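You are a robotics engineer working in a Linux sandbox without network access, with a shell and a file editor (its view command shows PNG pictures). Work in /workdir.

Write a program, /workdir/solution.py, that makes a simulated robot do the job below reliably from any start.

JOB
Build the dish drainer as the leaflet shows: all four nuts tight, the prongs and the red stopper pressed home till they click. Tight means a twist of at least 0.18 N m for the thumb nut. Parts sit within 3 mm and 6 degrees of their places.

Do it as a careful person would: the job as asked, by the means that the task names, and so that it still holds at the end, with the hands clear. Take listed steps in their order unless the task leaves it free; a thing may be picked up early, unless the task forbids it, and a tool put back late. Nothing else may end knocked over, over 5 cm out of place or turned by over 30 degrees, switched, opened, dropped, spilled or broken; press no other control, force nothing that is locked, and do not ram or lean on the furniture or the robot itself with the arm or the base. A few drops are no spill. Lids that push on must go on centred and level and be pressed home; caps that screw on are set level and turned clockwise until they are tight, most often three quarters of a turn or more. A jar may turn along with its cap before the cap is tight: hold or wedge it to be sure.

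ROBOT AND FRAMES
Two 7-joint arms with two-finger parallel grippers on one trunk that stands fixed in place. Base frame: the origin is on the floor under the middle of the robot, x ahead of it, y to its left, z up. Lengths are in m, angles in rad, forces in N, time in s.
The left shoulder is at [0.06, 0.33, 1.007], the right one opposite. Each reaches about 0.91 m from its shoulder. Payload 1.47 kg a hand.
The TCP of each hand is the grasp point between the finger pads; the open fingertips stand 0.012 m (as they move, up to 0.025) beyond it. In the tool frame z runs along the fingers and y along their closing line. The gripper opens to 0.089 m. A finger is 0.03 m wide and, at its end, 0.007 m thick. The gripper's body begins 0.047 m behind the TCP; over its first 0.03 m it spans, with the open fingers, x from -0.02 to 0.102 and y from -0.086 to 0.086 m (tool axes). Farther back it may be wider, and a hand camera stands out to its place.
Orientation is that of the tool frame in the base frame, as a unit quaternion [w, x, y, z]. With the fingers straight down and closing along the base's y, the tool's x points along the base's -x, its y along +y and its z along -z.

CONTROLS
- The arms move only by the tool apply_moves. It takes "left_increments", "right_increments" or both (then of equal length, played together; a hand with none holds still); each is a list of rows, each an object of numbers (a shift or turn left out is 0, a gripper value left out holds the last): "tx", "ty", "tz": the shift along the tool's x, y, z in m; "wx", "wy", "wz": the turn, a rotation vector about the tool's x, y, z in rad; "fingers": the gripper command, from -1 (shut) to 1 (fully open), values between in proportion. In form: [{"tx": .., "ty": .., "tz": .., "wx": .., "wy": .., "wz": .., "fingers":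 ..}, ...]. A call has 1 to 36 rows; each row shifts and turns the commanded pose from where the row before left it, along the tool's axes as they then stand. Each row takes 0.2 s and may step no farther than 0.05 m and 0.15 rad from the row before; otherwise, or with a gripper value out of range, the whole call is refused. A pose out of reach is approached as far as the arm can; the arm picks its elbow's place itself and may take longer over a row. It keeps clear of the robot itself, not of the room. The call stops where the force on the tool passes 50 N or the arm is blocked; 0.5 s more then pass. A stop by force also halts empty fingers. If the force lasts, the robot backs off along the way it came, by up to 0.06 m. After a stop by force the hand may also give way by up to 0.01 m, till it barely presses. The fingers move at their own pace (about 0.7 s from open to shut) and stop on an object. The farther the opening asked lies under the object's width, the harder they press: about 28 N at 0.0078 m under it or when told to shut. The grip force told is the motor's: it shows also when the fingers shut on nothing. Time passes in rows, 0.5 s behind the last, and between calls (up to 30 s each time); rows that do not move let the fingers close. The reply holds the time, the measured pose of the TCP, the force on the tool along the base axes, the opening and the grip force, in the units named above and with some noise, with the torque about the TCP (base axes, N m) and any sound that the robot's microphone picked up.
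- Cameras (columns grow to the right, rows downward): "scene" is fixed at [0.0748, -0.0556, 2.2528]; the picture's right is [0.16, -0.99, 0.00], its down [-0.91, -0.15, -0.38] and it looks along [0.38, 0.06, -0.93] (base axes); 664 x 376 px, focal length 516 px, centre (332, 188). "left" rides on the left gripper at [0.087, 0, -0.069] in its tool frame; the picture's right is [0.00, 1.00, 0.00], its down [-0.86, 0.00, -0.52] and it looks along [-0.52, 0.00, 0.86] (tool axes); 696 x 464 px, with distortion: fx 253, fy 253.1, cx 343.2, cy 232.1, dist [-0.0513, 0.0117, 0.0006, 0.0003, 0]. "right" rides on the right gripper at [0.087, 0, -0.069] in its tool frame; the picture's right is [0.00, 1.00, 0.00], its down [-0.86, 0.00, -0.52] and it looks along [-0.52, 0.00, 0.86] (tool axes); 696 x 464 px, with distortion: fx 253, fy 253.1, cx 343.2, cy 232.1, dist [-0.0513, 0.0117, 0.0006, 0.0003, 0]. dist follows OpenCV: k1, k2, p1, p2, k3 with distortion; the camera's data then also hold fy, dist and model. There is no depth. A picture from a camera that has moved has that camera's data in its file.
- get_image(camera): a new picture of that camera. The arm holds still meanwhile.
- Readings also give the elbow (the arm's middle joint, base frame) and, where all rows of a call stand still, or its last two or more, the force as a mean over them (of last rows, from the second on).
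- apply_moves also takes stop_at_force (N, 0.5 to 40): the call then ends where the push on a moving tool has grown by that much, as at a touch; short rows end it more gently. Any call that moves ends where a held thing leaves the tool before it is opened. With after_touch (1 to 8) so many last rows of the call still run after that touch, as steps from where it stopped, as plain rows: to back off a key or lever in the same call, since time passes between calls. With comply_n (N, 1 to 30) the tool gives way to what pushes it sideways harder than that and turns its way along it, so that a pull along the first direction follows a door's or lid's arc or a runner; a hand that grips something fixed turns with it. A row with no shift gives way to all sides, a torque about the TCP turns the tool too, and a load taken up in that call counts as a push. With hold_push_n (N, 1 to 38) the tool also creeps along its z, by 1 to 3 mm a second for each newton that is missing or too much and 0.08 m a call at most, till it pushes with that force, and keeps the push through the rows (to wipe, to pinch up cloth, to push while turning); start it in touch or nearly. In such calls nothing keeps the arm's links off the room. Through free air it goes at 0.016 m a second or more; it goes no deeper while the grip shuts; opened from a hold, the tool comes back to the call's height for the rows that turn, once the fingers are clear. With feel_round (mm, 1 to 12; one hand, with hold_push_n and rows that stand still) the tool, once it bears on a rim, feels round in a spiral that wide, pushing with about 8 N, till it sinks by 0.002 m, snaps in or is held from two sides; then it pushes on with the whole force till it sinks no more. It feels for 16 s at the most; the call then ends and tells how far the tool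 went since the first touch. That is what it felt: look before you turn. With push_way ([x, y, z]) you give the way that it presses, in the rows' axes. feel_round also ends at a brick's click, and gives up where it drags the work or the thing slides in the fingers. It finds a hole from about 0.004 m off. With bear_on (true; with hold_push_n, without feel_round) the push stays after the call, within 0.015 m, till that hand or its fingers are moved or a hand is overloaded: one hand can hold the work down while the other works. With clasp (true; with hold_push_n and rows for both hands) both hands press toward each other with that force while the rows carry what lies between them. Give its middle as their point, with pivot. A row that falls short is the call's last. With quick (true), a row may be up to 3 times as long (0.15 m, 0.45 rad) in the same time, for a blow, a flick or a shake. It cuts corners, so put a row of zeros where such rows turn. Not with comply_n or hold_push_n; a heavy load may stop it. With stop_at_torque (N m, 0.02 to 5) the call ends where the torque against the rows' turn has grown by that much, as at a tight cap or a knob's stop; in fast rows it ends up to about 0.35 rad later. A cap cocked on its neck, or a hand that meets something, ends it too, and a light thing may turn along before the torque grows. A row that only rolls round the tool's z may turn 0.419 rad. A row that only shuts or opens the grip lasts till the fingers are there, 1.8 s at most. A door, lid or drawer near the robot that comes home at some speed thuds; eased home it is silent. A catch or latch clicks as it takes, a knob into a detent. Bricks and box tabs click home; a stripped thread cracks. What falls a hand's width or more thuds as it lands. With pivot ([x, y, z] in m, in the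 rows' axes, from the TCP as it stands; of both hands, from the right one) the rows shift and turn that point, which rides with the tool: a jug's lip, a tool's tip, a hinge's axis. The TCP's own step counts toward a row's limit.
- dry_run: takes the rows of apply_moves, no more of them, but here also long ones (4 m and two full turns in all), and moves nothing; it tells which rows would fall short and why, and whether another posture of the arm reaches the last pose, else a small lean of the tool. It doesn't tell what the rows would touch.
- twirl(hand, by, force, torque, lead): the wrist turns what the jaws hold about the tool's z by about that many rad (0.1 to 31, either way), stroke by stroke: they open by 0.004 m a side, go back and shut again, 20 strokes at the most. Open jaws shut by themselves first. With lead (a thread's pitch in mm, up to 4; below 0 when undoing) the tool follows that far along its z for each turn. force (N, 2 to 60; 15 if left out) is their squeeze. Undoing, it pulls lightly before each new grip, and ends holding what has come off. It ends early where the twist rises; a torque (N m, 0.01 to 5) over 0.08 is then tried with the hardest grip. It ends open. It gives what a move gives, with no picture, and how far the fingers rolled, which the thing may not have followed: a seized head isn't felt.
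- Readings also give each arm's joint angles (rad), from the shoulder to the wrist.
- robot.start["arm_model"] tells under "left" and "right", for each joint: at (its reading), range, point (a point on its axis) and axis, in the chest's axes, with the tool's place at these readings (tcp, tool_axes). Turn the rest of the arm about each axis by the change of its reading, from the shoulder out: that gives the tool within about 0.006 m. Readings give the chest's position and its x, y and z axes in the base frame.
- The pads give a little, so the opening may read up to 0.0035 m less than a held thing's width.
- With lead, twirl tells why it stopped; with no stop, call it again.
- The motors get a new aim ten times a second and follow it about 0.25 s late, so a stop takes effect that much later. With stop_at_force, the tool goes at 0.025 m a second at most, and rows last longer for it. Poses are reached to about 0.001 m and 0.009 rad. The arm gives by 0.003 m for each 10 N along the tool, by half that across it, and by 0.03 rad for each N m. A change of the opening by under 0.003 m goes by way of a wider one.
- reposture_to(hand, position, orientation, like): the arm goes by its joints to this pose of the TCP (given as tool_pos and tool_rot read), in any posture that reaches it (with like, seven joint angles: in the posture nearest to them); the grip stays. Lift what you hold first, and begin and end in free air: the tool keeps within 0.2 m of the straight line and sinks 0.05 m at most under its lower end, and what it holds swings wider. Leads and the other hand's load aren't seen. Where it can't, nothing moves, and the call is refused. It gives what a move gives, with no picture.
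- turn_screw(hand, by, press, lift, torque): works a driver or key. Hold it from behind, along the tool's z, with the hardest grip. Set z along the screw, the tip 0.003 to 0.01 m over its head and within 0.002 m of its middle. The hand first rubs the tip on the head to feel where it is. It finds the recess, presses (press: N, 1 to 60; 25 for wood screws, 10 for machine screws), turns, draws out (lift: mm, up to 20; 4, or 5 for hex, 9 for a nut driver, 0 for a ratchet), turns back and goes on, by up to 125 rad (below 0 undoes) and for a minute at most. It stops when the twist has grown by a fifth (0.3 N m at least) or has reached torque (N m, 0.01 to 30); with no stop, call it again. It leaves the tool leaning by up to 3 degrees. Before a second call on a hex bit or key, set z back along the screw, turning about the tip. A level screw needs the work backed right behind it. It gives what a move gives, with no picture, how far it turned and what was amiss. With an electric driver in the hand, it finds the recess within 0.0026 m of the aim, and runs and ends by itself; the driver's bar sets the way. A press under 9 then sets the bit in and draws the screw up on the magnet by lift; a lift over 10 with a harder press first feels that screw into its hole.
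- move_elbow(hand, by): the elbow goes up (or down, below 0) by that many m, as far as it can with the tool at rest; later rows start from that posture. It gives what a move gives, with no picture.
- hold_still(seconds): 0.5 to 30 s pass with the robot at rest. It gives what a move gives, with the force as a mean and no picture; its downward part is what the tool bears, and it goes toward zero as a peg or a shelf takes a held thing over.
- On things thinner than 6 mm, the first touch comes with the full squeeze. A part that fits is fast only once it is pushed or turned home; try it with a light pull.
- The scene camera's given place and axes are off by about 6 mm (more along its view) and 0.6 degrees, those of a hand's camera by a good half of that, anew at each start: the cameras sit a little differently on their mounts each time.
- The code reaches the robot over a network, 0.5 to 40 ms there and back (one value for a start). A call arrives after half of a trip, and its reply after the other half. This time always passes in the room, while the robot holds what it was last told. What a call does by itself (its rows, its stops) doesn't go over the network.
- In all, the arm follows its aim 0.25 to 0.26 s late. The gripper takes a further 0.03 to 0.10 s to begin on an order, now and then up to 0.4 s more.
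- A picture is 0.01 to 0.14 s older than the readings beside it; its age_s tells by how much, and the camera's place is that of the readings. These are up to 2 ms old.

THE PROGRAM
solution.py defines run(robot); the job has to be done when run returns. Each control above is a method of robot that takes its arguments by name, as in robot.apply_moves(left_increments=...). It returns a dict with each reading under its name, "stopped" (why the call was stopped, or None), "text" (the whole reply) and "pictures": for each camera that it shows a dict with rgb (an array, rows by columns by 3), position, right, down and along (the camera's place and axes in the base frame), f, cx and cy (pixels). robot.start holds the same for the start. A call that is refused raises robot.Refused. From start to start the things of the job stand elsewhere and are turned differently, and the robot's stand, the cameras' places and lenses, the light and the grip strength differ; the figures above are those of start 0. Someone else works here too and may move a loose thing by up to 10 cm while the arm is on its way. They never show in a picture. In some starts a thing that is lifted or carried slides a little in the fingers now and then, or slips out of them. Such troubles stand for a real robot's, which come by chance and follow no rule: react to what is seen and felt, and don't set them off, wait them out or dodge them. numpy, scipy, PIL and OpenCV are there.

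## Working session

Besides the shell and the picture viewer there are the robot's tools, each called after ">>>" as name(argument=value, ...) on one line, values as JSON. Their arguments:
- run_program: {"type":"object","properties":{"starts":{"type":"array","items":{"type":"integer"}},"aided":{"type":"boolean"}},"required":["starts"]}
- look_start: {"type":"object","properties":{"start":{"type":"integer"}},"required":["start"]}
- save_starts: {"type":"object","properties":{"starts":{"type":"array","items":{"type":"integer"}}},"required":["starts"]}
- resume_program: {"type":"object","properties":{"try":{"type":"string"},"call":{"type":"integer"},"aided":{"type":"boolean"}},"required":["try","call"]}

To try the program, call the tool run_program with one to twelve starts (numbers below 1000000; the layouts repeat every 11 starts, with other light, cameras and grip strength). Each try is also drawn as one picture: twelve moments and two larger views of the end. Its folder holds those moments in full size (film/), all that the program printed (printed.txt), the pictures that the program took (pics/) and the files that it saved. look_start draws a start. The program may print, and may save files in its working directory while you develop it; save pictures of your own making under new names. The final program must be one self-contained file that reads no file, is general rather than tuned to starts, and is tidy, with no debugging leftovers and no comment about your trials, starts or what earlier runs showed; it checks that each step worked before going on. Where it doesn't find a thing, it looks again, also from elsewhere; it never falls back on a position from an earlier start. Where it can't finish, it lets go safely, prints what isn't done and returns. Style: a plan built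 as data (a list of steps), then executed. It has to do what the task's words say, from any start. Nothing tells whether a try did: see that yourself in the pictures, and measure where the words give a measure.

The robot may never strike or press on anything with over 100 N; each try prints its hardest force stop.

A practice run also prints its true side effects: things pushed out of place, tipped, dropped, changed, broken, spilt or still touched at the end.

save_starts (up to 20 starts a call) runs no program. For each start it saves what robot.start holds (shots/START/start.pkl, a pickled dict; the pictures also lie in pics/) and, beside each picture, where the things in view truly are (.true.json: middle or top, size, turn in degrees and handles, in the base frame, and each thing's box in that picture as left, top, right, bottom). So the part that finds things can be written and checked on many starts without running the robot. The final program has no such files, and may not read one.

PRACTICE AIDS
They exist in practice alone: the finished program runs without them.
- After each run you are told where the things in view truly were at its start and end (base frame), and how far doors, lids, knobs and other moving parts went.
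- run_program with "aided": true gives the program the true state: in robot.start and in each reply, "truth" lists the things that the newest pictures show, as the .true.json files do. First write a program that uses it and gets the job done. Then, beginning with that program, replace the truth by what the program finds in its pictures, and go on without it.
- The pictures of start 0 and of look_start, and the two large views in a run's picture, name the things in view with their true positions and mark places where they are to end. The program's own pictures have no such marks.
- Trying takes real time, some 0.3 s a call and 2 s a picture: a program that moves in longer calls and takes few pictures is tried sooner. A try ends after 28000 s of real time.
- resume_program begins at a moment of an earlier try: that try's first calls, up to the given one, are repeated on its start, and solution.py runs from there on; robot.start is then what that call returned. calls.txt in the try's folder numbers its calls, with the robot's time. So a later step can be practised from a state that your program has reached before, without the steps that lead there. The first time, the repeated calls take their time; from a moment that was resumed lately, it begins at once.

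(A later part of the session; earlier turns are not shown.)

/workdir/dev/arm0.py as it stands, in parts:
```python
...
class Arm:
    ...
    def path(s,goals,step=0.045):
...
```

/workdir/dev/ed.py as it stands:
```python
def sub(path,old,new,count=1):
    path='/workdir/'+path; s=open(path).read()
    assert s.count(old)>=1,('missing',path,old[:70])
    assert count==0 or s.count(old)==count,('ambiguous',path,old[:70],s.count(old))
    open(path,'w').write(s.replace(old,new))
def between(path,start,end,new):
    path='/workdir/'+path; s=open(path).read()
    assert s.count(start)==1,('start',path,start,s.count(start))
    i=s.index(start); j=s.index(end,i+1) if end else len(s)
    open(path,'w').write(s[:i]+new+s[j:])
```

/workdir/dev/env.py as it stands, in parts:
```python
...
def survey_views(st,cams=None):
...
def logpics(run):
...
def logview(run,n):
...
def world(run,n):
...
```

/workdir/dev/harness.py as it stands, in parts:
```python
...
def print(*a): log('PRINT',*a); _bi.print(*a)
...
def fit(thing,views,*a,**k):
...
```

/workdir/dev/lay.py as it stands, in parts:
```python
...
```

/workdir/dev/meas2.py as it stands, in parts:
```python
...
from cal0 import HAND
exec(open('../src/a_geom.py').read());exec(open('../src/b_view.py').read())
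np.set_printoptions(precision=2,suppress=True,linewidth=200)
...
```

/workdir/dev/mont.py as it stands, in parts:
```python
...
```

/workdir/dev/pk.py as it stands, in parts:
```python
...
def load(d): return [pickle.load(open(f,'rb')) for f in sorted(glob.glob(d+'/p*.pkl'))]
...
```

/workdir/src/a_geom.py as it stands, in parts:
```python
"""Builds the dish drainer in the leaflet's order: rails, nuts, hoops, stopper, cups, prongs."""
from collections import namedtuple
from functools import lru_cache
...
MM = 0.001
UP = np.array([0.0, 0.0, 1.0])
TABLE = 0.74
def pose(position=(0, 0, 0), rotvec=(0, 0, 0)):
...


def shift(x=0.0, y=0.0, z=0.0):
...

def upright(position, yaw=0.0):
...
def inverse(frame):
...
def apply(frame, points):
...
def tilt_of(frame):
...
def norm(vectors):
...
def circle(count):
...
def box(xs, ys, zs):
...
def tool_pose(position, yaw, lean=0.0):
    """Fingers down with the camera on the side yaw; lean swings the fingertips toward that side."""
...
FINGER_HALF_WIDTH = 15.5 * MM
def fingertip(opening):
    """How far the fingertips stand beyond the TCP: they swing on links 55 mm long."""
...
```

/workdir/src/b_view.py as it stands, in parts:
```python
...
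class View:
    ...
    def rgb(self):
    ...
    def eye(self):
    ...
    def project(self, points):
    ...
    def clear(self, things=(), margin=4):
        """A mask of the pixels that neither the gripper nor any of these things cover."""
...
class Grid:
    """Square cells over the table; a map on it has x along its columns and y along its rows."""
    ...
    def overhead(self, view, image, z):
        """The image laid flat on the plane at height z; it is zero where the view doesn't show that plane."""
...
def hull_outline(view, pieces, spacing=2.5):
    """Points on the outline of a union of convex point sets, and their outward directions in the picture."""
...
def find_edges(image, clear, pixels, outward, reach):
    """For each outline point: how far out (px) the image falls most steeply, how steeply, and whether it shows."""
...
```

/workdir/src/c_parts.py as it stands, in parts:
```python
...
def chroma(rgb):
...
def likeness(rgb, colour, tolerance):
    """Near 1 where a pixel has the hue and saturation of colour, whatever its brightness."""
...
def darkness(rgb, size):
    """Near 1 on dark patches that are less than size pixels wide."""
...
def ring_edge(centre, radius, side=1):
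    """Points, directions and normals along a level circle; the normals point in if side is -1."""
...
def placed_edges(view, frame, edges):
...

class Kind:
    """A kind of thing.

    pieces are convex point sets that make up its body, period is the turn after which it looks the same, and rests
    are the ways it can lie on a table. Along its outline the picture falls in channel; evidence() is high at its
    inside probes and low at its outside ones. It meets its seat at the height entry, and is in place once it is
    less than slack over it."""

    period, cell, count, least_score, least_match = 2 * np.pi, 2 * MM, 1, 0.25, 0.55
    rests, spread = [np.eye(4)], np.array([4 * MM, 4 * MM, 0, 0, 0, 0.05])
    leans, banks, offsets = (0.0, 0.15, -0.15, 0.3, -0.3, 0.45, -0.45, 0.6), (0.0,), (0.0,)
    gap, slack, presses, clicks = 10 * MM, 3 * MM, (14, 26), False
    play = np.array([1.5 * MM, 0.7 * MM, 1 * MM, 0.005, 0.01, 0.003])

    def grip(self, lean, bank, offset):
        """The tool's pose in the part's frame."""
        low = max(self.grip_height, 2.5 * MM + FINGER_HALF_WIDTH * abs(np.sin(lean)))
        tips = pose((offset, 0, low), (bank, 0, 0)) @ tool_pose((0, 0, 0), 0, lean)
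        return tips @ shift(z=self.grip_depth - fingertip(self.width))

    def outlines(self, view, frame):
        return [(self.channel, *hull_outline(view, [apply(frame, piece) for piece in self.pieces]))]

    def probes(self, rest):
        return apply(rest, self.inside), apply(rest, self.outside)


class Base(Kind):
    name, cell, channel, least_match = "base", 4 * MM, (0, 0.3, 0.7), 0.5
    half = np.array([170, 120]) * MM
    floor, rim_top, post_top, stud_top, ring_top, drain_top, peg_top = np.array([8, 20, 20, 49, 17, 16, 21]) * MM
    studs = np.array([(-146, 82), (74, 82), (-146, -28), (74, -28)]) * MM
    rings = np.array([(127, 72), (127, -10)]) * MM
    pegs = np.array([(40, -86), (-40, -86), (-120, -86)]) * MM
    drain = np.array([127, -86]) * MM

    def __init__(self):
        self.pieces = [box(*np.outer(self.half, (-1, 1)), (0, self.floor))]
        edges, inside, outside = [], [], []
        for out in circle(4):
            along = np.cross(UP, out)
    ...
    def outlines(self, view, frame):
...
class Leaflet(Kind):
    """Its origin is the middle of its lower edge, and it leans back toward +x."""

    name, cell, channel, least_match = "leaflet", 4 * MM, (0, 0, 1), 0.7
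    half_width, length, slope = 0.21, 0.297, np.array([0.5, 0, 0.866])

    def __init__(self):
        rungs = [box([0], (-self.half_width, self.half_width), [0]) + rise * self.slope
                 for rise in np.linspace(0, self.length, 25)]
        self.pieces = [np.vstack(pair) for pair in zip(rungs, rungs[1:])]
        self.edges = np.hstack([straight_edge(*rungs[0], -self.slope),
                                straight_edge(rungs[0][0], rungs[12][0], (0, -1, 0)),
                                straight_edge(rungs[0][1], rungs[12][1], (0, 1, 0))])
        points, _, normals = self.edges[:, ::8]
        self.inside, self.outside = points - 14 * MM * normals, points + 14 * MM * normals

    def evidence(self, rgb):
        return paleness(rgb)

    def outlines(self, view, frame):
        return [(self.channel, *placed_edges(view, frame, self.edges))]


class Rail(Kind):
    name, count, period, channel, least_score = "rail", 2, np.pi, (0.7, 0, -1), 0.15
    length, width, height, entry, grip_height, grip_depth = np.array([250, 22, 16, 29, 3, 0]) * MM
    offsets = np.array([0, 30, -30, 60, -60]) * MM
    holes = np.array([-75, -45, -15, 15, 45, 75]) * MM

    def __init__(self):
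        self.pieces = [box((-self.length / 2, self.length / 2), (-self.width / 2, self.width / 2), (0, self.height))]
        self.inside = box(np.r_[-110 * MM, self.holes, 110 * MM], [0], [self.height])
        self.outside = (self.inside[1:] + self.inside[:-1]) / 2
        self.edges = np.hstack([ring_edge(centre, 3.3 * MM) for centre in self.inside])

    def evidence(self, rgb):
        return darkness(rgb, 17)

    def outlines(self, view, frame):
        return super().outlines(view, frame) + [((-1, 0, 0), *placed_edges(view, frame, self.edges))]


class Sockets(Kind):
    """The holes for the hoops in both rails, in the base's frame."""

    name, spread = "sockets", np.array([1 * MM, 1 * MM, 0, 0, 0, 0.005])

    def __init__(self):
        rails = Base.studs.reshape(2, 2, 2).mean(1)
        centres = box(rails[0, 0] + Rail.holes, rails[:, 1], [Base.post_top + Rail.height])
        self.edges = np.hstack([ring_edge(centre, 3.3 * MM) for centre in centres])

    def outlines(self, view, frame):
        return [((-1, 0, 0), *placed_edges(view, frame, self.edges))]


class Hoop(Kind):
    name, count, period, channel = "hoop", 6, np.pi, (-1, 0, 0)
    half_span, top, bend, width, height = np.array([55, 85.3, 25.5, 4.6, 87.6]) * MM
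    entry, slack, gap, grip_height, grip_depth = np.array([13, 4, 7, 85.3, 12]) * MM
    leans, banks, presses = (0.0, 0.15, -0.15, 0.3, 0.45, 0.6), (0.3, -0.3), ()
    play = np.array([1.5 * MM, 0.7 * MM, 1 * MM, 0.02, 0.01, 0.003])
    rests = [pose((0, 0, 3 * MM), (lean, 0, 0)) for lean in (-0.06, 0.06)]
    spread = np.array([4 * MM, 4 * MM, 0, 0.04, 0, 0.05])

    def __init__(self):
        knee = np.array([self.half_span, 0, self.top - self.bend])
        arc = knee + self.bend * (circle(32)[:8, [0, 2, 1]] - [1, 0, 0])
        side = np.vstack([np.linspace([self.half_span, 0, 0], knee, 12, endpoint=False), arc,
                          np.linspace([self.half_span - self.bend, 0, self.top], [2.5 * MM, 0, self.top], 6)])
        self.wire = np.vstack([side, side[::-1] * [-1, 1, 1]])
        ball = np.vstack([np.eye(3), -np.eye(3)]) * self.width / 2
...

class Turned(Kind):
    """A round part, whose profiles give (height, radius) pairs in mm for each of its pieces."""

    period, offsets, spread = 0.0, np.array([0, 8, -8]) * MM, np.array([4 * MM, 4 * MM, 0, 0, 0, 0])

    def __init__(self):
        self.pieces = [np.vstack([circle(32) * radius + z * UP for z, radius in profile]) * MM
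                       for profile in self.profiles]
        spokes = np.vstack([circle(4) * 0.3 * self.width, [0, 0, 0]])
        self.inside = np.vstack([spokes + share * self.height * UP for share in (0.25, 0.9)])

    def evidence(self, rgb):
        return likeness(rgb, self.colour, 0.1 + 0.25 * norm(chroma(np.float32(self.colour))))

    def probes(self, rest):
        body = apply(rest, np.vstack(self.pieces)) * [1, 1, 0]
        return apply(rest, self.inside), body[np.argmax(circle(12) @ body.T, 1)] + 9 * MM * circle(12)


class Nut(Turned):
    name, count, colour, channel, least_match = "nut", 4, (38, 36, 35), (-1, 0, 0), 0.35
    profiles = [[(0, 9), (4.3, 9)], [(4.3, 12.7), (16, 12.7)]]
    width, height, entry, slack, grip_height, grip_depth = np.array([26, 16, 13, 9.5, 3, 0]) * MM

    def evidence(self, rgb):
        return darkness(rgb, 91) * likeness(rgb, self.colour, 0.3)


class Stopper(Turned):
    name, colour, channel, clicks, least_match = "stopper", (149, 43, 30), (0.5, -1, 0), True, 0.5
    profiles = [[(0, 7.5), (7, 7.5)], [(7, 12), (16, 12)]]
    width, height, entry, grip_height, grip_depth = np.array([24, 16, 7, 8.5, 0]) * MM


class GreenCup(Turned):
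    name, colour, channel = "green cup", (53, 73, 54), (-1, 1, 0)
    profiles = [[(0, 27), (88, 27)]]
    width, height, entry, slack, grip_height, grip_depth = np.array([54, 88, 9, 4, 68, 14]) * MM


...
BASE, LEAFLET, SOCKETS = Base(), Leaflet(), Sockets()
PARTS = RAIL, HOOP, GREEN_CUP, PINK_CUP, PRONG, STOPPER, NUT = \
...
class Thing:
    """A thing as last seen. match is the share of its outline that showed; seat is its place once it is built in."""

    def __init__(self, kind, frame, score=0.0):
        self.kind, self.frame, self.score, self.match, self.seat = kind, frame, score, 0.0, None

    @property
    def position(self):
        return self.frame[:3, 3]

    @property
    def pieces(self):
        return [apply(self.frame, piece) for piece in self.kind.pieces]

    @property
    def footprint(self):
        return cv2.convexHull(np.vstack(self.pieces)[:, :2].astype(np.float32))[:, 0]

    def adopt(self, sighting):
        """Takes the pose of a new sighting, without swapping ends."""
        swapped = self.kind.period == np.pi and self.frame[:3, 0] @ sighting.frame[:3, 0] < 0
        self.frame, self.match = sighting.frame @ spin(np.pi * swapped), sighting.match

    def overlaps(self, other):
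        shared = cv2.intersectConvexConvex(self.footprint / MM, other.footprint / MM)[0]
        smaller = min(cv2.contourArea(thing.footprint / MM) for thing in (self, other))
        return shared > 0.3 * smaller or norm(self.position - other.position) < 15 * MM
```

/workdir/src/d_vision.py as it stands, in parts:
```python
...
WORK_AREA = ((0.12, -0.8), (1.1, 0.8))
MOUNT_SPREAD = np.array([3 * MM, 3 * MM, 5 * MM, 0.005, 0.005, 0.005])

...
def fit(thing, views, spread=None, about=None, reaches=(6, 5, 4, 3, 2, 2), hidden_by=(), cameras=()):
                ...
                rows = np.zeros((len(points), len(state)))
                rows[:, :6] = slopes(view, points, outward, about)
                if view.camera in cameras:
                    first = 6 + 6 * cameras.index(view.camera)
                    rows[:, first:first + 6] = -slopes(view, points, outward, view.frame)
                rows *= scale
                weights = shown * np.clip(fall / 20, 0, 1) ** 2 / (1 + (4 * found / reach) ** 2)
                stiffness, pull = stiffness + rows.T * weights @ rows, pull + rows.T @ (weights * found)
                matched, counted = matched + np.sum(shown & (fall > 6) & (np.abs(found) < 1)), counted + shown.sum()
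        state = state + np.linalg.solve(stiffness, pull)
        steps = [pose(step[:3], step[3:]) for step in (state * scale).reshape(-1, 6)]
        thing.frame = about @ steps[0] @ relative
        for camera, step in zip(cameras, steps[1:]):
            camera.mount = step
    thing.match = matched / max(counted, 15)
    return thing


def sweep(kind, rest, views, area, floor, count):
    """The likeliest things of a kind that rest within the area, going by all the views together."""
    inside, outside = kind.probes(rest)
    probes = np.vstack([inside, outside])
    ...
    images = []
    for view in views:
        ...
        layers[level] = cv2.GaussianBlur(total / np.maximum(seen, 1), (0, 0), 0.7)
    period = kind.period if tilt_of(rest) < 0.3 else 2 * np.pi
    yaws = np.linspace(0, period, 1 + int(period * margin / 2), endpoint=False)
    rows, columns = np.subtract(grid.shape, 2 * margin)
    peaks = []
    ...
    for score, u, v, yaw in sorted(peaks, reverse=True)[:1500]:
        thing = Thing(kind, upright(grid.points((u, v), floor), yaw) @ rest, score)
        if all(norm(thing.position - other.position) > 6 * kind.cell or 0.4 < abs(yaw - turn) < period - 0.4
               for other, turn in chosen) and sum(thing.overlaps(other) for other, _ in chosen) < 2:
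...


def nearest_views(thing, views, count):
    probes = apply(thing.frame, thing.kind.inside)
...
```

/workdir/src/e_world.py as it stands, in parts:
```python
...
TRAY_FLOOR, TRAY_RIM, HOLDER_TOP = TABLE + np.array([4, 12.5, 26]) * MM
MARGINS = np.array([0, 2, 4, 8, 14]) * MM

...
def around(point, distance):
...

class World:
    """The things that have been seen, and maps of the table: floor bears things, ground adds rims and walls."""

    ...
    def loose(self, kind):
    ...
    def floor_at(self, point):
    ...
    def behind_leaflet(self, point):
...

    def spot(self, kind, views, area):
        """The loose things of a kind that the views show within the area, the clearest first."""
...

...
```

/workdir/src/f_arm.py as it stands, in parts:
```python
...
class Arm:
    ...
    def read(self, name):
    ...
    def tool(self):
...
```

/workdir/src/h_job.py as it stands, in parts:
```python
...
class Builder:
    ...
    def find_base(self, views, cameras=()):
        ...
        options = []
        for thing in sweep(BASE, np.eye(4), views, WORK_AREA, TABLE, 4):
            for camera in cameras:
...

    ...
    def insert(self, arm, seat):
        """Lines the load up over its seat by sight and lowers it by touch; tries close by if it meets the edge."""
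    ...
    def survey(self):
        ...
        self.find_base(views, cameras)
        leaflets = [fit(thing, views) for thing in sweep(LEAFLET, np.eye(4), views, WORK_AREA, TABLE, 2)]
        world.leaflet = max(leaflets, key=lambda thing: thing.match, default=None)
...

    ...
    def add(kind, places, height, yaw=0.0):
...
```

View /workdir/tmp/a.png

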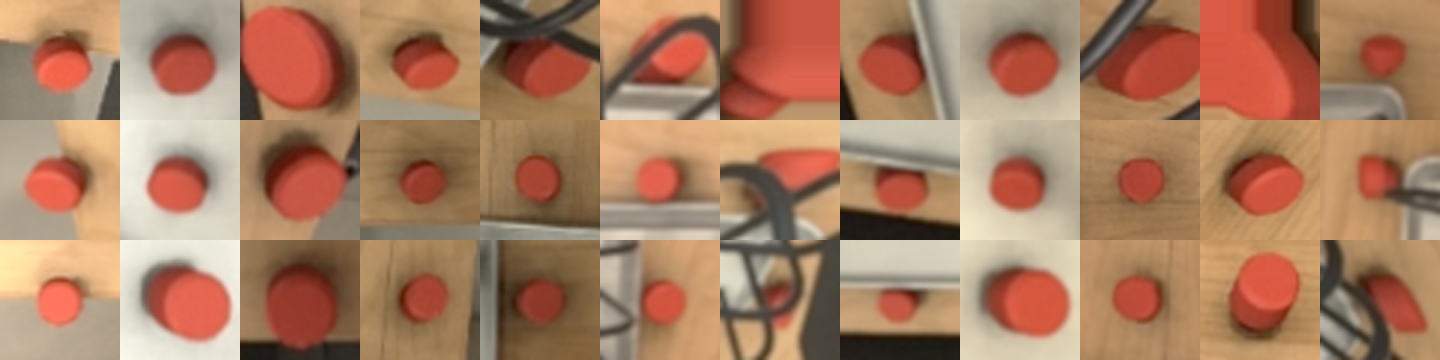

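```bash
cd /workdir && grep -n -B3 -A1 'left the tool' runs/007_start29/log.txt | cut -c1-260; grep -c . runs/007_start29/log.txt; grep -nE 'pick_up|left the tool' runs/014_start132/log.txt | cut -c1-260|head -4;  grep -nE 'pick_up|inhand' runs/014_start136/log.txt | cut -c1-90 | head -12
```

```text
10-go 13.6 16 [ 234.2 -233.6  778.6] e [ 21.2   3.8  24.9 -10.5 -63.2   3. ] F [-1.5, -1.4, 8.8] [-0.06, -0.08, 0.01] w 0.0406 1.7 stopped in row 1 (right hand): the force on the tool passed its limit at 57 
11-creep [  5.01   1.4    8.32  -5.96 -21.39   0.75]
12-grip 14.7 18 [ 236.  -233.1  779.5] e [ 1.8  0.5  0.9 -0.   2.  -0. ] F [-0.1, 0.5, 10.2] [-0.02, 0.06, -0.01] w 0.0215 28.4  
13:go 15.7 20 [ 233.3 -233.4  823.1] e [  -0.9    0.2 -105.5    2.    -2.2   -0.2] F [-0.4, 0.5, 0.4] [-0.02, -0.05, 0.05] w 0.0001 20.5 stopped in row 3 (right hand): the held thing left the tool; the commanded  
14-  pic [-0.71  0.09 -0.18 -0.09  3.66 -0.34]
97
72:> pick_up ('rail', 'left', array([594.9, 306. , 744. ]), 'cost 0.6 lean 0.00')
86:   #54 l apply 14 t 108.4 [591.9 219.1 893.1] F [-0.4, -2.3, -0.2] Tz -0.03 w 0.1 20.7 j [ 0.   0.2 -0.1  0.3]  STOP stopped in row 7 (left hand): the held thing left the tool; the commanded pose is now the measured one 
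87:PRINT #54 fitting rail 1 of 2: the left arm fell short: stopped in row 7 (left hand): the held thing left the tool; the commanded pose is now the measured one
115:> pick_up ('rail', 'left', array([594.6, 250.8, 744. ]), 'cost 1.3 lean 0.00')
60:> pick_up ('green cup', 'right', array([ 504.6, -111.7,  740. ]), 'cost 0.0 lean 0.00')
77:  inhand green cup err(tool) [-0.2 -0.5 -0.1] tilt 0 est 0.3
96:> pick_up ('rail', 'left', array([645.1, 305.2, 744. ]), 'cost 1.1 lean 0.15')
113:  inhand rail err(tool) [-0.4 -0.5 -0.4] tilt 0 est 0.2
118:  inhand rail err(tool) [-0.5 -0.3 -0. ] tilt 0 est 0.2
131:> pick_up ('rail', 'left', array([645.4, 250.1, 744. ]), 'cost 0.4 lean 0.00')
148:  inhand rail err(tool) [-0.3  0.  -0.7] tilt 0 est 0.4
153:  inhand rail err(tool) [-0.  -0.2 -0.5] tilt 0 est 0.4
162:  inhand rail err(tool) [-0.6 -0.5 -0.3] tilt 0 est 0.2
176:> pick_up ('nut', 'left', array([561.1, 374.5, 744. ]), 'cost 0.3 lean 0.00')
193:  inhand nut err(tool) [-0.4 -0.8 -1.1] tilt 9 est 0.2
198:  inhand nut err(tool) [ 0.1 -0.7 -1.1] tilt 9 est 0.2
```

```bash
cd /workdir && cat > dev/t11.py <<'EOF'
from env import *
WS=pickle.load(open('dev/worlds.pkl','rb')); D=[]
for st in (110,111,112,113,118,120):
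    V=survey_views(st); vs=V['left']+V['right']; t=[Thing(STOPPER,f) for k,f in WS[st][5] if PARTS[k] is STOPPER][0]; D.append((t.frame,nearest_views(t,vs,6),[2,2,1,0,0,0]))
for r,n,p in [('011_start129', 532,[507.5,-76.3,864.4]), ('011_start129', 534,[507.5,-76.5,765.]), ('013_start122', 616,[ 541.1,-221.1,866.2]), ('013_start122', 618,[ 541.4,-220.7,767.2])]:
    D.append((upright(np.array(p)*MM),[logview(r,n)],[2,2,.3,0,0,0]))
res=[]
for r0,z0,z1,r2,top in product((7.5,),(6,7,8),(10,11),(10.5,11,11.5,12),(15.5,16)):
    class S(Stopper): profiles=[[(0,r0),(z0,r0)],[(z0,12),(z1,12),(top,r2)]]
    k=S(); E=[]
    for f,vs,sp in D:
        t=fit(Thing(k,f),vs,np.array(sp)*MM,None,(3,2,2)); e=[]
        for v in vs:
            for ch,P,N in k.outlines(v,t.frame):
                a,s,ok=find_edges(v.rgb@np.float32(ch),v.clear(),v.project(P),N,2); e+=list(np.minimum(abs(a[ok&(s>6)]),1.5))
        E.append(np.mean(e))
    res.append((np.mean(E),np.mean(E[:6]),np.mean(E[6:]),r0,z0,z1,r2,top))
print(np.array(sorted(res)[:8])); print(np.array([r for r in res if r[3:]==(7.5,7,11,12,16)]))
ims=[]
for st in (116,120,112):
    V=survey_views(st); vs=V['left']+V['right']; t=[Thing(STOPPER,f) for k,f in WS[st][5] if PARTS[k] is STOPPER][0]
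    L=nearest_views(t,vs,9)
    if st!=116: L=sorted(L,key=lambda v:(v.eye-t.position)[2]/norm(v.eye-t.position))[:2]
    for v in L[:8]:
        c=v.project(t.position+.008*UP); m=cv2.getRectSubPix(v.raw,(40,40),(float(c[0]),float(c[1]))); ims.append(cv2.resize(m,None,fx=5,fy=5,interpolation=cv2.INTER_CUBIC))
cv2.imwrite('tmp/a.png',np.vstack([np.hstack(ims[:6]),np.hstack(ims[6:12])])[...,::-1])
EOF
python dev/t11.py
```

```text
[[ 0.33  0.31  0.35  7.5   6.   11.   11.5  15.5 ]
 [ 0.34  0.33  0.34  7.5   6.   11.   11.   16.  ]
 [ 0.34  0.31  0.38  7.5   6.   10.   11.5  15.5 ]
 [ 0.35  0.34  0.37  7.5   6.   10.   11.   16.  ]
 [ 0.37  0.31  0.45  7.5   6.   10.   11.5  16.  ]
 [ 0.37  0.31  0.45  7.5   6.   11.   11.5  16.  ]
 [ 0.37  0.32  0.43  7.5   7.   11.   12.   16.  ]
 [ 0.37  0.32  0.43  7.5   7.   10.   12.   16.  ]]
[[ 0.37  0.32  0.43  7.5   7.   11.   12.   16.  ]]Traceback (most recent call last):
  File "/workdir/dev/t11.py", line 26, in <module>
    cv2.imwrite('tmp/a.png',np.vstack([np.hstack(ims[:6]),np.hstack(ims[6:12])])[...,::-1])
                            ~~~~~~~~~^^^^^^^^^^^^^^^^^^^^^^^^^^^^^^^^^^^^^^^^^^^
    return _nx.concatenate(arrs, 0, dtype=dtype, casting=casting)
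           ~~~~~~~~~~~~~~~^^^^^^^^^^^^^^^^^^^^^^^^^^^^^^^^^^^^^^^
ValueError: all the input array dimensions except for the concatenation axis must match exactly, but along dimension 1, the array at index 0 has size 1200 and the array at index 1 has size 800
```

View /workdir/tmp/a.png

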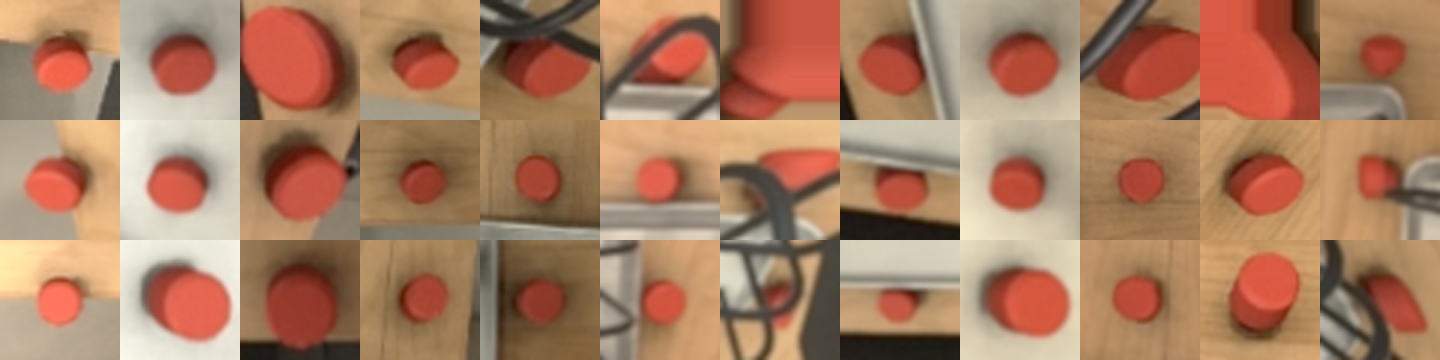

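```bash
cd /workdir && cat > dev/stats.py <<'EOF'
import sys,re,collections,numpy as np
D=collections.defaultdict(list)
for f in sys.argv[1:]:
    for l in open(f):
        m=re.match(r'  fit (\S+) ([a-z ]+) m([\d.]+)',l)
        if m: D[m.group(1),m.group(2)].append(float(m.group(3)))
last=None
for k in sorted(D):
    print(('\n'+k[0]+':') if k[0]!=last else '|',k[1],len(D[k]),*['%d'%x for x in np.percentile(D[k],[0,10,50])*100],end=' '); last=k[0]
print()
EOF
python dev/stats.py runs/01[34]*/log.txt
```

```text
_run: hoop 6 88 88 90 
check_base: base 239 11 24 89 
check_load: green cup 19 9 13 39 | hoop 60 69 84 97 | nut 34 18 34 45 | pink cup 6 89 90 94 | prong 14 43 61 70 | rail 15 90 90 95 | stopper 11 0 6 69 
confirm: green cup 2 65 65 69 | hoop 8 12 13 60 | nut 20 0 56 68 | pink cup 2 79 79 79 | prong 6 97 97 98 | rail 7 90 90 92 | stopper 1 100 100 100 
find_base: base 96 6 32 46 
line_up: sockets 34 4 7 12 
relocate: green cup 9 70 73 76 | hoop 42 14 79 90 | nut 31 45 54 64 | pink cup 6 0 44 91 | prong 8 88 89 92 | rail 27 37 52 97 | stopper 7 50 54 85 
survey: base 5 95 96 98 | leaflet 48 8 30 56 
```

```bash
cd /workdir && grep -h 'sockets' runs/014_start138/log.txt | head -4; f=($(ls runs/014_start138/*sock.jpg)); python dev/mont.py tmp/a.png 1 0.8 ${f[1]}
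```

```text
  fit line_up sockets m0.63 [0.3 1.2 0.  0.  0.  2.3] [594.1 -34.9 740. ]
  fit line_up sockets m0.44 [0.3 0.8 0.  0.  0.  3.2] [593.7 -34.6 740. ]
  fit line_up sockets m0.70 [0.3 0.7 0.  0.  0.  0.9] [593.9 -34.7 740. ]
  fit line_up sockets m0.40 [-0.   0.9  0.   0.   0.   1.1] [593.8 -34.6 740. ]
```

View /workdir/tmp/a.png

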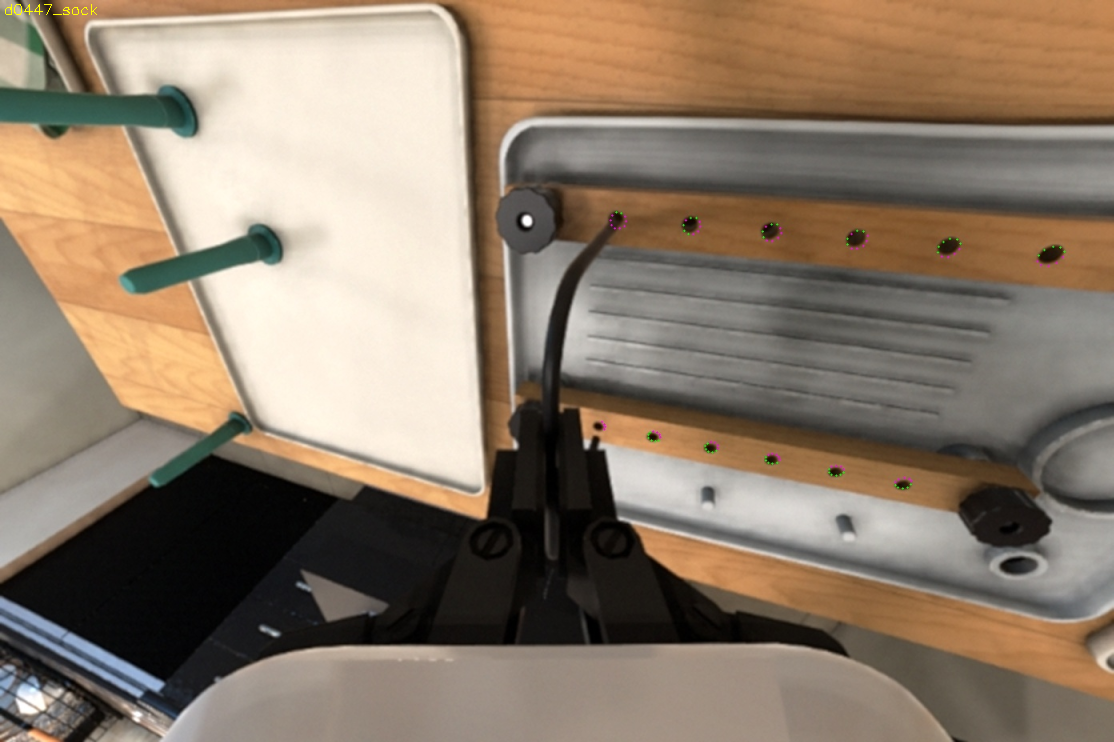

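```bash
cd /workdir && cat > dev/t11.py <<'EOF'
from env import *
for run,ns in (('014_start131',(68,70,85,87,99,119)),):
  for n in ns:
    v=logview(run,n); W=world(run,n); t=min(W.loose(RAIL),key=lambda t:norm(t.position-v.tool[:3,3])); fit(t,[v]); o=[]
    for c in RAIL.inside:
        P,N=placed_edges(v,t.frame,ring_edge(c,3.3*MM)); a,s,ok=find_edges(-v.rgb[...,0],v.clear(),v.project(P),N,3)
        k=((v.project(placed_edges(v,t.frame,ring_edge(c,3.4*MM))[0])-v.project(P))*N).sum(1)*10
        o.append(3.3+np.mean((a/k)[ok]) if ok.all() else 0)
    print(n,np.array(o))
EOF
python dev/t11.py; grep -h 'sockets' runs/013_start122/log.txt | head -3
```

```text
68 [2.8  2.66 2.79 2.76 2.89 2.89 2.89 3.26]
70 [2.96 2.85 2.96 2.95 3.04 3.08 3.08 0.  ]
85 [2.8  2.77 2.82 0.   0.   0.   0.   0.  ]
87 [3.06 2.73 2.78 2.71 2.82 2.96 2.96 3.22]
99 [3.03 2.74 2.62 2.81 2.85 2.86 2.92 3.21]
119 [2.82 2.72 2.54 2.8  2.81 2.83 2.91 3.14]
```

```bash
cd /workdir && python - <<'EOF'
import sys; sys.path.insert(0,'dev')
from ed import *
c='src/c_parts.py'
sub('src/a_geom.py','from collections import namedtuple','from collections import Counter, namedtuple')
between(c,'class Kind:','class Base(Kind):','''class Kind:
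    """A kind of thing.

    pieces are convex point sets that make up its body, and period is the turn after which it looks the same. About its
    x axis it stands at one of the angles stands, and lies near one of falls after a fall. Along its outline the picture
    drops in channel; evidence() is high at its inside probes and low at its outside ones. It meets its seat at the
    height entry, and is in place once it is less than slack over it. play is how exactly a grip fixes its pose; a
    small part shows too little of itself to be measured anew after it has slid."""

    period, cell, count, least_score, least_match = 2 * np.pi, 2 * MM, 1, 0.25, 0.55
    stands, spread = (0.0,), np.array([4 * MM, 4 * MM, 0, 0, 0, 0.05])
    leans, banks, offsets = (0.0, 0.15, -0.15, 0.3, -0.3, 0.45, -0.45, 0.6), (0.0,), (0.0,)
    gap, slack, press, clicks, small = 10 * MM, 3 * MM, 12, False, False
    play = np.array([1.5 * MM, 0.7 * MM, 1 * MM, 0.005, 0.01, 0.003])

    def grips(self):
        """The ways to hold it: how awkward each is, and the tool's pose in the part's frame."""
        for lean, bank, offset in product(self.leans, self.banks, self.offsets):
            level = max(self.grip_height, min(2.5 * MM + FINGER_HALF_WIDTH * abs(np.sin(lean)), 11 * MM))
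            uncovered = max(level - offset * np.tan(lean) - self.grip_height, 0) if self.small else 0
            depth = self.grip_depth if abs(lean) < 0.7 else 0
            if not self.small or self.grip_height + uncovered < 12 * MM:
                tips = pose((offset, 0, level), (bank, 0, 0)) @ tool_pose((0, 0, 0), 0, lean)
                yield (2.5 * abs(lean) + 0.4 * bool(offset) + 30 * abs(offset) + 100 * uncovered,
                       tips @ shift(z=depth - fingertip(self.width)))

    def outlines(self, view, frame):
        return [(self.channel, *hull_outline(view, [apply(frame, piece) for piece in self.pieces]))]


''')
sub(c,'name, cell, channel, least_match = "leaflet", 4 * MM, (0, 0, 1), 0.7','name, cell, channel, least_score = "leaflet", 4 * MM, (0, 0, 1), 0.5')
between(c,'class Rail(Kind):','class Hoop(Kind):','''class Rail(Kind):
    name, count, period, channel, least_score = "rail", 2, np.pi, (-1, 0, 0), 0.15
    length, width, height, entry, grip_height, grip_depth = np.array([250, 22, 16, 29, 3, 0]) * MM
    offsets, falls = np.array([0, 30, -30, 60, -60]) * MM, (0.0,)
    holes, hole_radius = np.array([-75, -45, -15, 15, 45, 75]) * MM, 2.9 * MM

    def __init__(self):
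        self.pieces = [box((-self.length / 2, self.length / 2), (-self.width / 2, self.width / 2), (0, self.height))]
        self.inside = box(np.r_[-110 * MM, self.holes, 110 * MM], [0], [self.height])
        self.outside = (self.inside[1:] + self.inside[:-1]) / 2
        self.edges = np.hstack([ring_edge(centre, self.hole_radius) for centre in self.inside])

    def evidence(self, rgb):
        return darkness(rgb, 17)

    def outlines(self, view, frame):
        return [(self.channel, *placed_edges(view, frame, self.edges)),
                ((0.7, 0, -1), *hull_outline(view, [apply(frame, self.pieces[0])]))]


class Sockets(Kind):
    """The holes for the hoops in both rails, in the base's frame."""

    name, channel, spread = "sockets", Rail.channel, np.array([1 * MM, 1 * MM, 0, 0, 0, 0.005])

    def __init__(self):
        centres = box(Base.rails[0, 0] + Rail.holes, Base.rails[:, 1], [Base.post_top + Rail.height])
        self.edges = np.hstack([ring_edge(centre, Rail.hole_radius) for centre in centres])

    def outlines(self, view, frame):
        return [(self.channel, *placed_edges(view, frame, self.edges))]


''')
sub(c,'    rings = np.array([(127, 72)','    rails = studs.reshape(2, 2, 2).mean(1)\n    rings = np.array([(127, 72)')
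sub(c,'leans, banks, presses = (0.0, 0.15, -0.15, 0.3, 0.45, 0.6), (0.3, -0.3), ()','leans, banks, press = (0.0, 0.15, -0.15, 0.3, 0.45, 0.6), (0.3, -0.3), 0')
sub(c,'    rests = [pose((0, 0, 3 * MM), (lean, 0, 0)) for lean in (-0.06, 0.06)]\n','    stands, falls = (-0.06, 0.06), (0.0, 0.5, 1.0, 1.4, np.pi / 2)\n')
between(c,'class Turned(Kind):','class GreenCup','''class Turned(Kind):
    """A round part, whose profiles give (height, radius) pairs in mm for each of its pieces."""

    period, offsets, falls = 0.0, np.array([0, 8, -8]) * MM, (0.0, 1.0, np.pi / 2)
    leans = Kind.leans + (-0.6, 0.8, 0.95, 1.1)

    def __init__(self):
        self.pieces = [np.vstack([circle(32) * radius + z * UP for z, radius in profile]) * MM
                       for profile in self.profiles]
        spokes = np.vstack([circle(4) * 0.3 * self.width, [0, 0, 0]])
        self.inside = np.vstack([spokes + share * self.height * UP for share in (0.25, 0.9)])
        self.outside = circle(12) * (np.vstack(self.pieces)[:, 0].max() + 9 * MM)

    def evidence(self, rgb):
        return likeness(rgb, self.colour, 0.1 + 0.25 * norm(chroma(np.float32(self.colour))))


class Nut(Turned):
    name, count, colour, channel, least_match = "nut", 4, (38, 36, 35), (-1, 0, 0), 0.4
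    profiles = [[(0, 9), (4.3, 9)], [(4.3, 12.7), (16, 12.7)]]
    width, height, entry, slack, grip_height, grip_depth = np.array([26, 16, 13, 9.5, 3, 0]) * MM
    small, press, falls = True, 0, (0.0, np.pi / 2, np.pi)

    def evidence(self, rgb):
        return darkness(rgb, 91) * likeness(rgb, self.colour, 0.3)


class Stopper(Turned):
    name, colour, channel, least_match = "stopper", (149, 43, 30), (0.5, -1, 0), 0.5
    profiles = [[(0, 7.5), (6, 7.5)], [(6, 12), (11, 12), (16, 11)]]
    width, height, entry, grip_height, grip_depth = np.array([24, 16, 6, 7, 0]) * MM
    small, clicks, falls = True, True, (0.0, 0.95, np.pi / 2, np.pi)


''')
sub(c,'''        self.kind, self.frame, self.score, self.match, self.seat = kind, frame, score, 0.0, None
''','''        self.kind, self.frame, self.score = kind, frame, score
        self.match, self.seat, self.tight = 0.0, None, False
''')
sub(c,'''    @property
    def pieces(self):''','''    @property
    def middle(self):
        return apply(self.frame, self.kind.inside.mean(0))

    @property
    def pieces(self):''')

d='src/d_vision.py'
sub(d,'''                matched, counted = matched + np.sum(shown & (fall > 6) & (np.abs(found) < 1)), counted + shown.sum()
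''','''                if channel == thing.kind.channel:
                    matched += np.sum(shown * (fall > 6) * np.clip(1.5 - np.abs(found), 0, 1))
                    counted += shown.sum()
''')
between(d,'def sweep(','    period = kind.period','''def evidence_maps(kind, views, grid, heights, hidden_by=()):
    """For each height, a map of how much its points look like the kind, going by all the views together."""
    images = []
    for view in views:
        shown = view.clear(hidden_by).astype(np.float32)
        images.append(np.dstack([kind.evidence(view.rgb) * shown, shown]).astype(np.float32))
    for z in heights:
        total, seen = cv2.split(sum(grid.overhead(view, image, z) for view, image in zip(views, images)))
        yield cv2.GaussianBlur(total / np.maximum(seen, 1.5), (0, 0), 0.7)


def sweep(kind, views, area, floor, count, tilt=0.0):
    """The likeliest things of a kind that stand within the area."""
    stance = pose(rotvec=(tilt, 0, 0))
    probes = apply(stance, np.vstack([kind.inside, kind.outside]))
    signs = np.r_[np.full(len(kind.inside), 1 / len(kind.inside)), np.full(len(kind.outside), -1 / len(kind.outside))]
    margin = int(norm(probes[:, :2]).max() / kind.cell) + 2
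    grid = Grid(np.subtract(area[0], margin * kind.cell), np.add(area[1], margin * kind.cell), kind.cell)
    heights, levels = np.unique(np.rint(probes[:, 2] / kind.cell), return_inverse=True)
    layers = list(evidence_maps(kind, views, grid, floor + heights * kind.cell))
''')
sub(d,'''    period = kind.period if tilt_of(rest) < 0.3 else 2 * np.pi
    yaws = np.linspace(0, period, 1 + int(period * margin / 2), endpoint=False)
''','''    yaws = np.linspace(0, kind.period, 1 + int(kind.period * margin / 2), endpoint=False)
''')
sub(d,'yaw) @ rest, score)','yaw) @ stance, score)')
sub(d,'< period - 0.4','< kind.period - 0.4')
sub(d,'def nearest_views(','''def hunt(kind, views, area, count, hidden_by):
    """The same for things that may lie any way: random poses, the best of which are varied again and again."""
    random, grid, middle = np.random.default_rng(0), Grid(*area, 3 * MM), kind.inside.mean(0)
    volume = np.array(list(evidence_maps(kind, views, grid, TABLE + grid.cell * np.arange(40), hidden_by))).T

    def rate(centres, turns):
        inside, outside = (map_coordinates(volume, (centres[:, None] + (probes - middle) @ turns.inv().as_matrix()).T
                                           / grid.cell, order=1) for probes in (kind.inside, kind.outside))
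        return inside.mean(0) - 0.5 * inside.std(0) - outside.mean(0)

    trials, odds = 150000, volume.ravel().astype(float) ** 6 + 1e-12
    cells = np.transpose(np.unravel_index(random.choice(volume.size, trials, p=odds / odds.sum()), volume.shape))
    angles = np.c_[random.choice(kind.falls, trials), np.zeros(trials), random.uniform(0, 2 * np.pi, trials)]
    turns = Rotation.from_euler("xyz", random.normal(angles, 0.15))
    centres = grid.cell * cells - turns.apply(random.choice(kind.inside, trials) - middle)
    scores = rate(centres, turns)
    for size in np.geomspace(20000, 1000, 24).astype(int):
        best = np.argsort(-scores)[:size]
        centres, turns, scores = centres[best], turns[best], scores[best]
        steps = random.normal(0, 1.2 * MM, (2, size, 3))
        steps[1] /= norm(kind.inside - middle).max()
        steps *= (rate(centres + steps[0], Rotation.from_rotvec(steps[1]) * turns) > scores)[:, None]
        centres, turns = centres + steps[0], Rotation.from_rotvec(steps[1]) * turns
        scores = rate(centres, turns)
    chosen = []
    for index in np.argsort(-scores):
        frame = pose(centres[index] + (*grid.low, TABLE), turns[index].as_rotvec()) @ shift(*-middle)
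        thing = Thing(kind, frame, scores[index])
        if thing.score > kind.least_score and len(chosen) < count and all(
                norm(thing.middle - other.middle) > 12 * MM or frame[:3, 2] @ other.frame[:3, 2] < 0.9 for other in chosen):
            chosen.append(thing)
    return chosen


def nearest_views(''')
sub('src/h_job.py','sweep(BASE, np.eye(4), views,','sweep(BASE, views,')
sub('src/h_job.py','sweep(LEAFLET, np.eye(4), views,','sweep(LEAFLET, views,')
EOF
grep -nE 'look_around|PRINT' runs/014_start132/log.txt | head -8 | cut -c1-100; grep -A12 -m3 -E '> recover' runs/014_start132/log.txt | grep pic | head -8 | tr '\n' ' '; grep -E 'PRINT|look_a|look_o' -A1 runs/011_start129/log.txt | cut -c1-80 | head -20;  grep -E 'PRINT' runs/014_start13[36]/log.txt | cut -c1-120 | head -20
```

```text
29:> look_around
38:> look_around
87:PRINT #54 fitting rail 1 of 2: the left arm fell short: stopped in row 7 (left hand): the held th
89:> look_around
101:> look_around
126:PRINT #77 fitting rail 1 of 2: the fingers met something beside the rail
141:PRINT #84 fitting rail 1 of 2: the fingers met something beside the rail
156:PRINT #91 fitting rail 1 of 2: the fingers met something beside the rail
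   #56 pic left    #58 pic left    #60 pic left    #62 pic left > pick_up ('rail', 'left', array([594.3, 250.7, 744. ]), 'cost 3.3 lean 0.00')    #80 pic left    #82 pic left > pick_up ('rail', 'left', array([594.4, 250.6, 744. ]), 'cost 3.7 lean 0.00') > look_over_table
   #3 l apply 7 t 12.8 [ 379.8  360.4 1070.8] F [0.9, -0.2, 0.0] Tz 0.02 w 89.0 
--
> look_over_table
   #11 l apply 12 t 26.2 [ 330.   359.7 1068.5] F [-0.2, -0.9, -0.6] Tz -0.01 w 
--
> look_around
   #20 r apply 9 t 44.0 [603.2  35.4 966.1] F [0.0, 0.9, 0.6] Tz 0.01 w 88.9 0.1
--
> look_around
   #28 r apply 14 t 56.4 [ 329.  -360.8 1068.9] F [0.2, 0.0, 0.5] Tz 0.02 w 88.9
--
> look_around
   #41 l apply 16 t 94.2 [544.7 322.1 965.4] F [-0.1, -0.5, -0.5] Tz 0.0 w 88.9 
--
PRINT fitting rail 1 of 2: the rail isn't where it was
> recover
--
> look_around
   #54 l apply 16 t 118.5 [545.8 318.4 966.5] F [-0.3, -1.2, 0.3] Tz 0.02 w 88.9
runs/014_start133/log.txt:PRINT #376 tightening nut 4 of 4: the nut doesn't run down its stud
runs/014_start133/log.txt:PRINT #379 tightening nut 4 of 4: the base isn't where it was
runs/014_start133/log.txt:PRINT #381 tightening nut 4 of 4: the base isn't where it was
runs/014_start133/log.txt:PRINT #383 tightening nut 4 of 4: the base isn't where it was
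runs/014_start133/log.txt:PRINT Not done tightening nut 4 of 4
runs/014_start133/log.txt:PRINT #393 fitting hoop 1 of 6: the base isn't where it was
runs/014_start133/log.txt:PRINT #409 fitting hoop 1 of 6: the hoop isn't where it was
runs/014_start133/log.txt:PRINT #419 fitting hoop 1 of 6: the base isn't where it was
runs/014_start133/log.txt:PRINT #435 fitting hoop 1 of 6: the base isn't where it was
runs/014_start133/log.txt:PRINT Not done fitting hoop 1 of 6
runs/014_start133/log.txt:PRINT #451 fitting hoop 2 of 6: the base isn't where it was
runs/014_start133/log.txt:PRINT #467 fitting hoop 2 of 6: the base isn't where it was
runs/014_start133/log.txt:PRINT #483 fitting hoop 2 of 6: the hoop isn't where it was
runs/014_start133/log.txt:PRINT #493 fitting hoop 2 of 6: the hoop isn't where it was
runs/014_start133/log.txt:PRINT Not done fitting hoop 2 of 6
runs/014_start133/log.txt:PRINT #503 fitting hoop 3 of 6: the base isn't where it was
runs/014_start133/log.txt:PRINT #519 fitting hoop 3 of 6: the base isn't where it was
runs/014_start133/log.txt:PRINT #535 fitting hoop 3 of 6: the hoop isn't where it was
runs/014_start133/log.txt:PRINT #545 fitting hoop 3 of 6: the base isn't where it was
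runs/014_start133/log.txt:PRINT Not done fitting hoop 3 of 6
```

```bash
cd /workdir && python - <<'EOF'
import sys; sys.path.insert(0,'dev')
from ed import *
c='src/c_parts.py'
sub(c,'    stands, spread = (0.0,), np.array(','    stands, perch, spread = (0.0,), 0.0, np.array(')
sub(c,'    stands, falls = (-0.06, 0.06), (0.0','    stands, perch, falls = (-0.06, 0.06), 3 * MM, (0.0')
e='src/e_world.py'
between(e,'    def spot(self',None,'''    def plausible(self, thing):
        return (self.grid.read(self.table, thing.footprint).any() and not self.behind_leaflet(thing.position)
                and (thing.kind is not NUT or norm(apply(inverse(self.base.frame), thing.middle)[:2] - BASE.drain) > 15 * MM))

    def spot(self, kind, views, area, wanted):
        """The loose things of a kind that the views show within the area, the clearest first."""
        others = [thing for thing in self.parts if thing.seat is not None or (thing.kind is not kind and thing.match)]
        standing = [thing for tilt in kind.stands
                    for thing in sweep(kind, views, area, TRAY_FLOOR + kind.perch, kind.count + 5, tilt)]
        for thing in filter(self.plausible, standing):
            thing.frame[2, 3] = self.floor_at(thing.position) + kind.perch
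            fit(thing, nearest_views(thing, views), reaches=WIDE_REACHES)
        found = distinct(standing, others)
        sure = [thing for thing in found if thing.match > SURE_MATCH]
        if len(sure) < wanted:
            fallen = hunt(kind, views, area, 30, others + sure)
            for thing in filter(self.plausible, fallen):
                for spread in (0.3 * FALLEN_SPREAD, FALLEN_SPREAD):
                    fit(thing, nearest_views(thing, views), spread, upright(thing.middle))
                thing.match -= 0.1 if np.vstack(thing.pieces)[:, 2].min() > TABLE - 3 * MM else 1
            found = sure + distinct([thing for thing in found + fallen
                                     if all(norm(thing.middle - other.middle) > 12 * MM for other in others + sure)])
        return found[:kind.count]

    def update(self, views, area, kinds=PARTS):
        """Brings the loose parts within the area up to date. One that doesn't show keeps its place, with no match."""
        for kind in kinds:
            known = self.loose(kind)
            missing = kind.count - sum(thing.kind is kind for thing in self.parts)
            if not missing and all(thing.match for thing in known):
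                continue
            lost = [thing for thing in known
                    if not thing.match or np.all((area[0] < thing.position[:2]) & (thing.position[:2] < area[1]))]
            for thing in lost:
                thing.match = 0.0
            strangers = []
            for new in self.spot(kind, views, area, missing + len(lost)):
                old = next((thing for thing in known if norm(thing.middle - new.middle) < 12 * MM), None)
                if old:
                    old.adopt(new)
                else:
                    strangers.append(new)
            for new in strangers:
                lost = [thing for thing in lost if not thing.match]
                if missing:
                    self.parts.append(new)
                    missing -= 1
                elif lost:
                    min(lost, key=lambda thing: norm(thing.position - new.position)).adopt(new)
''')
sub(e,'''class World:''','''def distinct(candidates, others=()):
    """The clearest of the candidates that overlap neither each other nor the others."""
    found = []
    for thing in sorted(candidates, key=lambda candidate: -candidate.match * candidate.score ** 0.3):
        if thing.match > thing.kind.least_match and not any(thing.overlaps(other) for other in [*others, *found]):
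            found.append(thing)
    return found


class World:''')
sub(e,'MARGINS = np.array','SURE_MATCH, FALLEN_SPREAD = 0.85, np.array([4 * MM, 4 * MM, 4 * MM, 0.3, 0.3, 0.3])\nMARGINS = np.array')
d='src/d_vision.py'
sub(d,'def nearest_views(thing, views, count):','def nearest_views(thing, views, count=5):')
sub(d,'MOUNT_SPREAD = ','WIDE_REACHES = (8, 8, 6, 4, 3, 2, 2)\nMOUNT_SPREAD = ')
EOF
cat > dev/t13.py <<'EOF'
from env import *
# survey perception on recorded runs
_s=World.spot
def sp(W,kind,*a):
    t0=time.time(); r=_s(W,kind,*a); print(' ',kind.name[:4],*['%d%s'%(t.match*100,'(%d,%d,%d T%d)'%(*t.middle*1000,np.degrees(tilt_of(t.frame))) if tilt_of(t.frame)>.13 or t.match<.6 or t.position[2]>.75 else '') for t in r],'%ds'%(time.time()-t0),end=''); return r
World.spot=sp
WS=pickle.load(open('dev/worlds.pkl','rb'))
for a in sys.argv[1:]:
    print(a,end='')
    if '_' in a:
        run,*r=a.split(':'); W=world(run,int(r[0]) if r else 0); P=logpics(run)
        last=min(int(f[-8:-4]) for f in glob.glob(f'runs/{run}/s[0-9]*.pkl'))
        vs=[logview(run,n) for n in P if (int(r[0])<=n<=int(r[1]) if r else n<=last)][-16:]
    else:
        st=int(a); V=survey_views(st); vs=V['left']+V['right']; W=World(); d=WS[st]; W.table,W.floor,W.ground=d[:3]; W.base=Thing(BASE,d[3]); W.leaflet=Thing(LEAFLET,d[4]); r=[]
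    if r:
        k=[p for p in PARTS if p.name.startswith(r[2])][0]; W.parts=[t for t in W.parts if t.kind is not k or t.seat is not None]; W.update(vs,around(np.array(eval(r[3])),0.25),[k])
    else: W.parts=[]; W.update(vs,WORK_AREA)
    print(' =',len(W.parts),flush=True)
EOF
export OMP_NUM_THREADS=1; (python dev/t13.py 014_start138 014_start131 014_start132:56:62:rail:0.6,0.25 014_start132 > tmp/o1 2>&1 & python dev/t13.py 116 014_start133 014_start136 > tmp/o2 2>&1; wait); cat tmp/o1 tmp/o2
```

```text
014_start138  rail 95 97 1s  hoop 95 91 94 86 85 82 19s  gree 78 10s  pink 78 9s  pron 96 94 94 1s  stop 61(765,-478,749 T45) 11s  nut 87 81 79 70 11s = 18
014_start131  rail 98 97 1s  hoop 93 94 94 90 91 88 6s  gree 98 1s  pink 87 1s  pron 97 94 89 1s  stop 88 1s  nut 87 88 86 83 11s = 18
014_start132:56:62:rail:0.6,0.25  rail 98 3s = 17
014_start132  rail 97 97 1s  hoop 87 88 84 84 80 79 16s  gree 76 8s  pink 84 8s  pron 98 97 90 1s  stop 86 1s  nut 94 81 77 74 8s = 18
116  rail 96 89 2s  hoop 94 89 90 90 87 86 6s  gree 68 10s  pink 84 9s  pron 89 92 86 1s  stop 58(766,-476,751 T47) 11s  nut 90 84 77 68 10s = 18
014_start133  rail 98 99 1s  hoop 95 89 91 87 85 79 19s  gree 95 1s  pink 88 1s  pron 91 87 88 1s  stop 90 1s  nut 95 93 91 88 1s = 18
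014_start136  rail 98 99 1s  hoop 88 92 90 91 87 85 5s  gree 92 1s  pink 87 1s  pron 97 96 94 1s  stop 85 1s  nut 93 87 88 84 9s = 18
```

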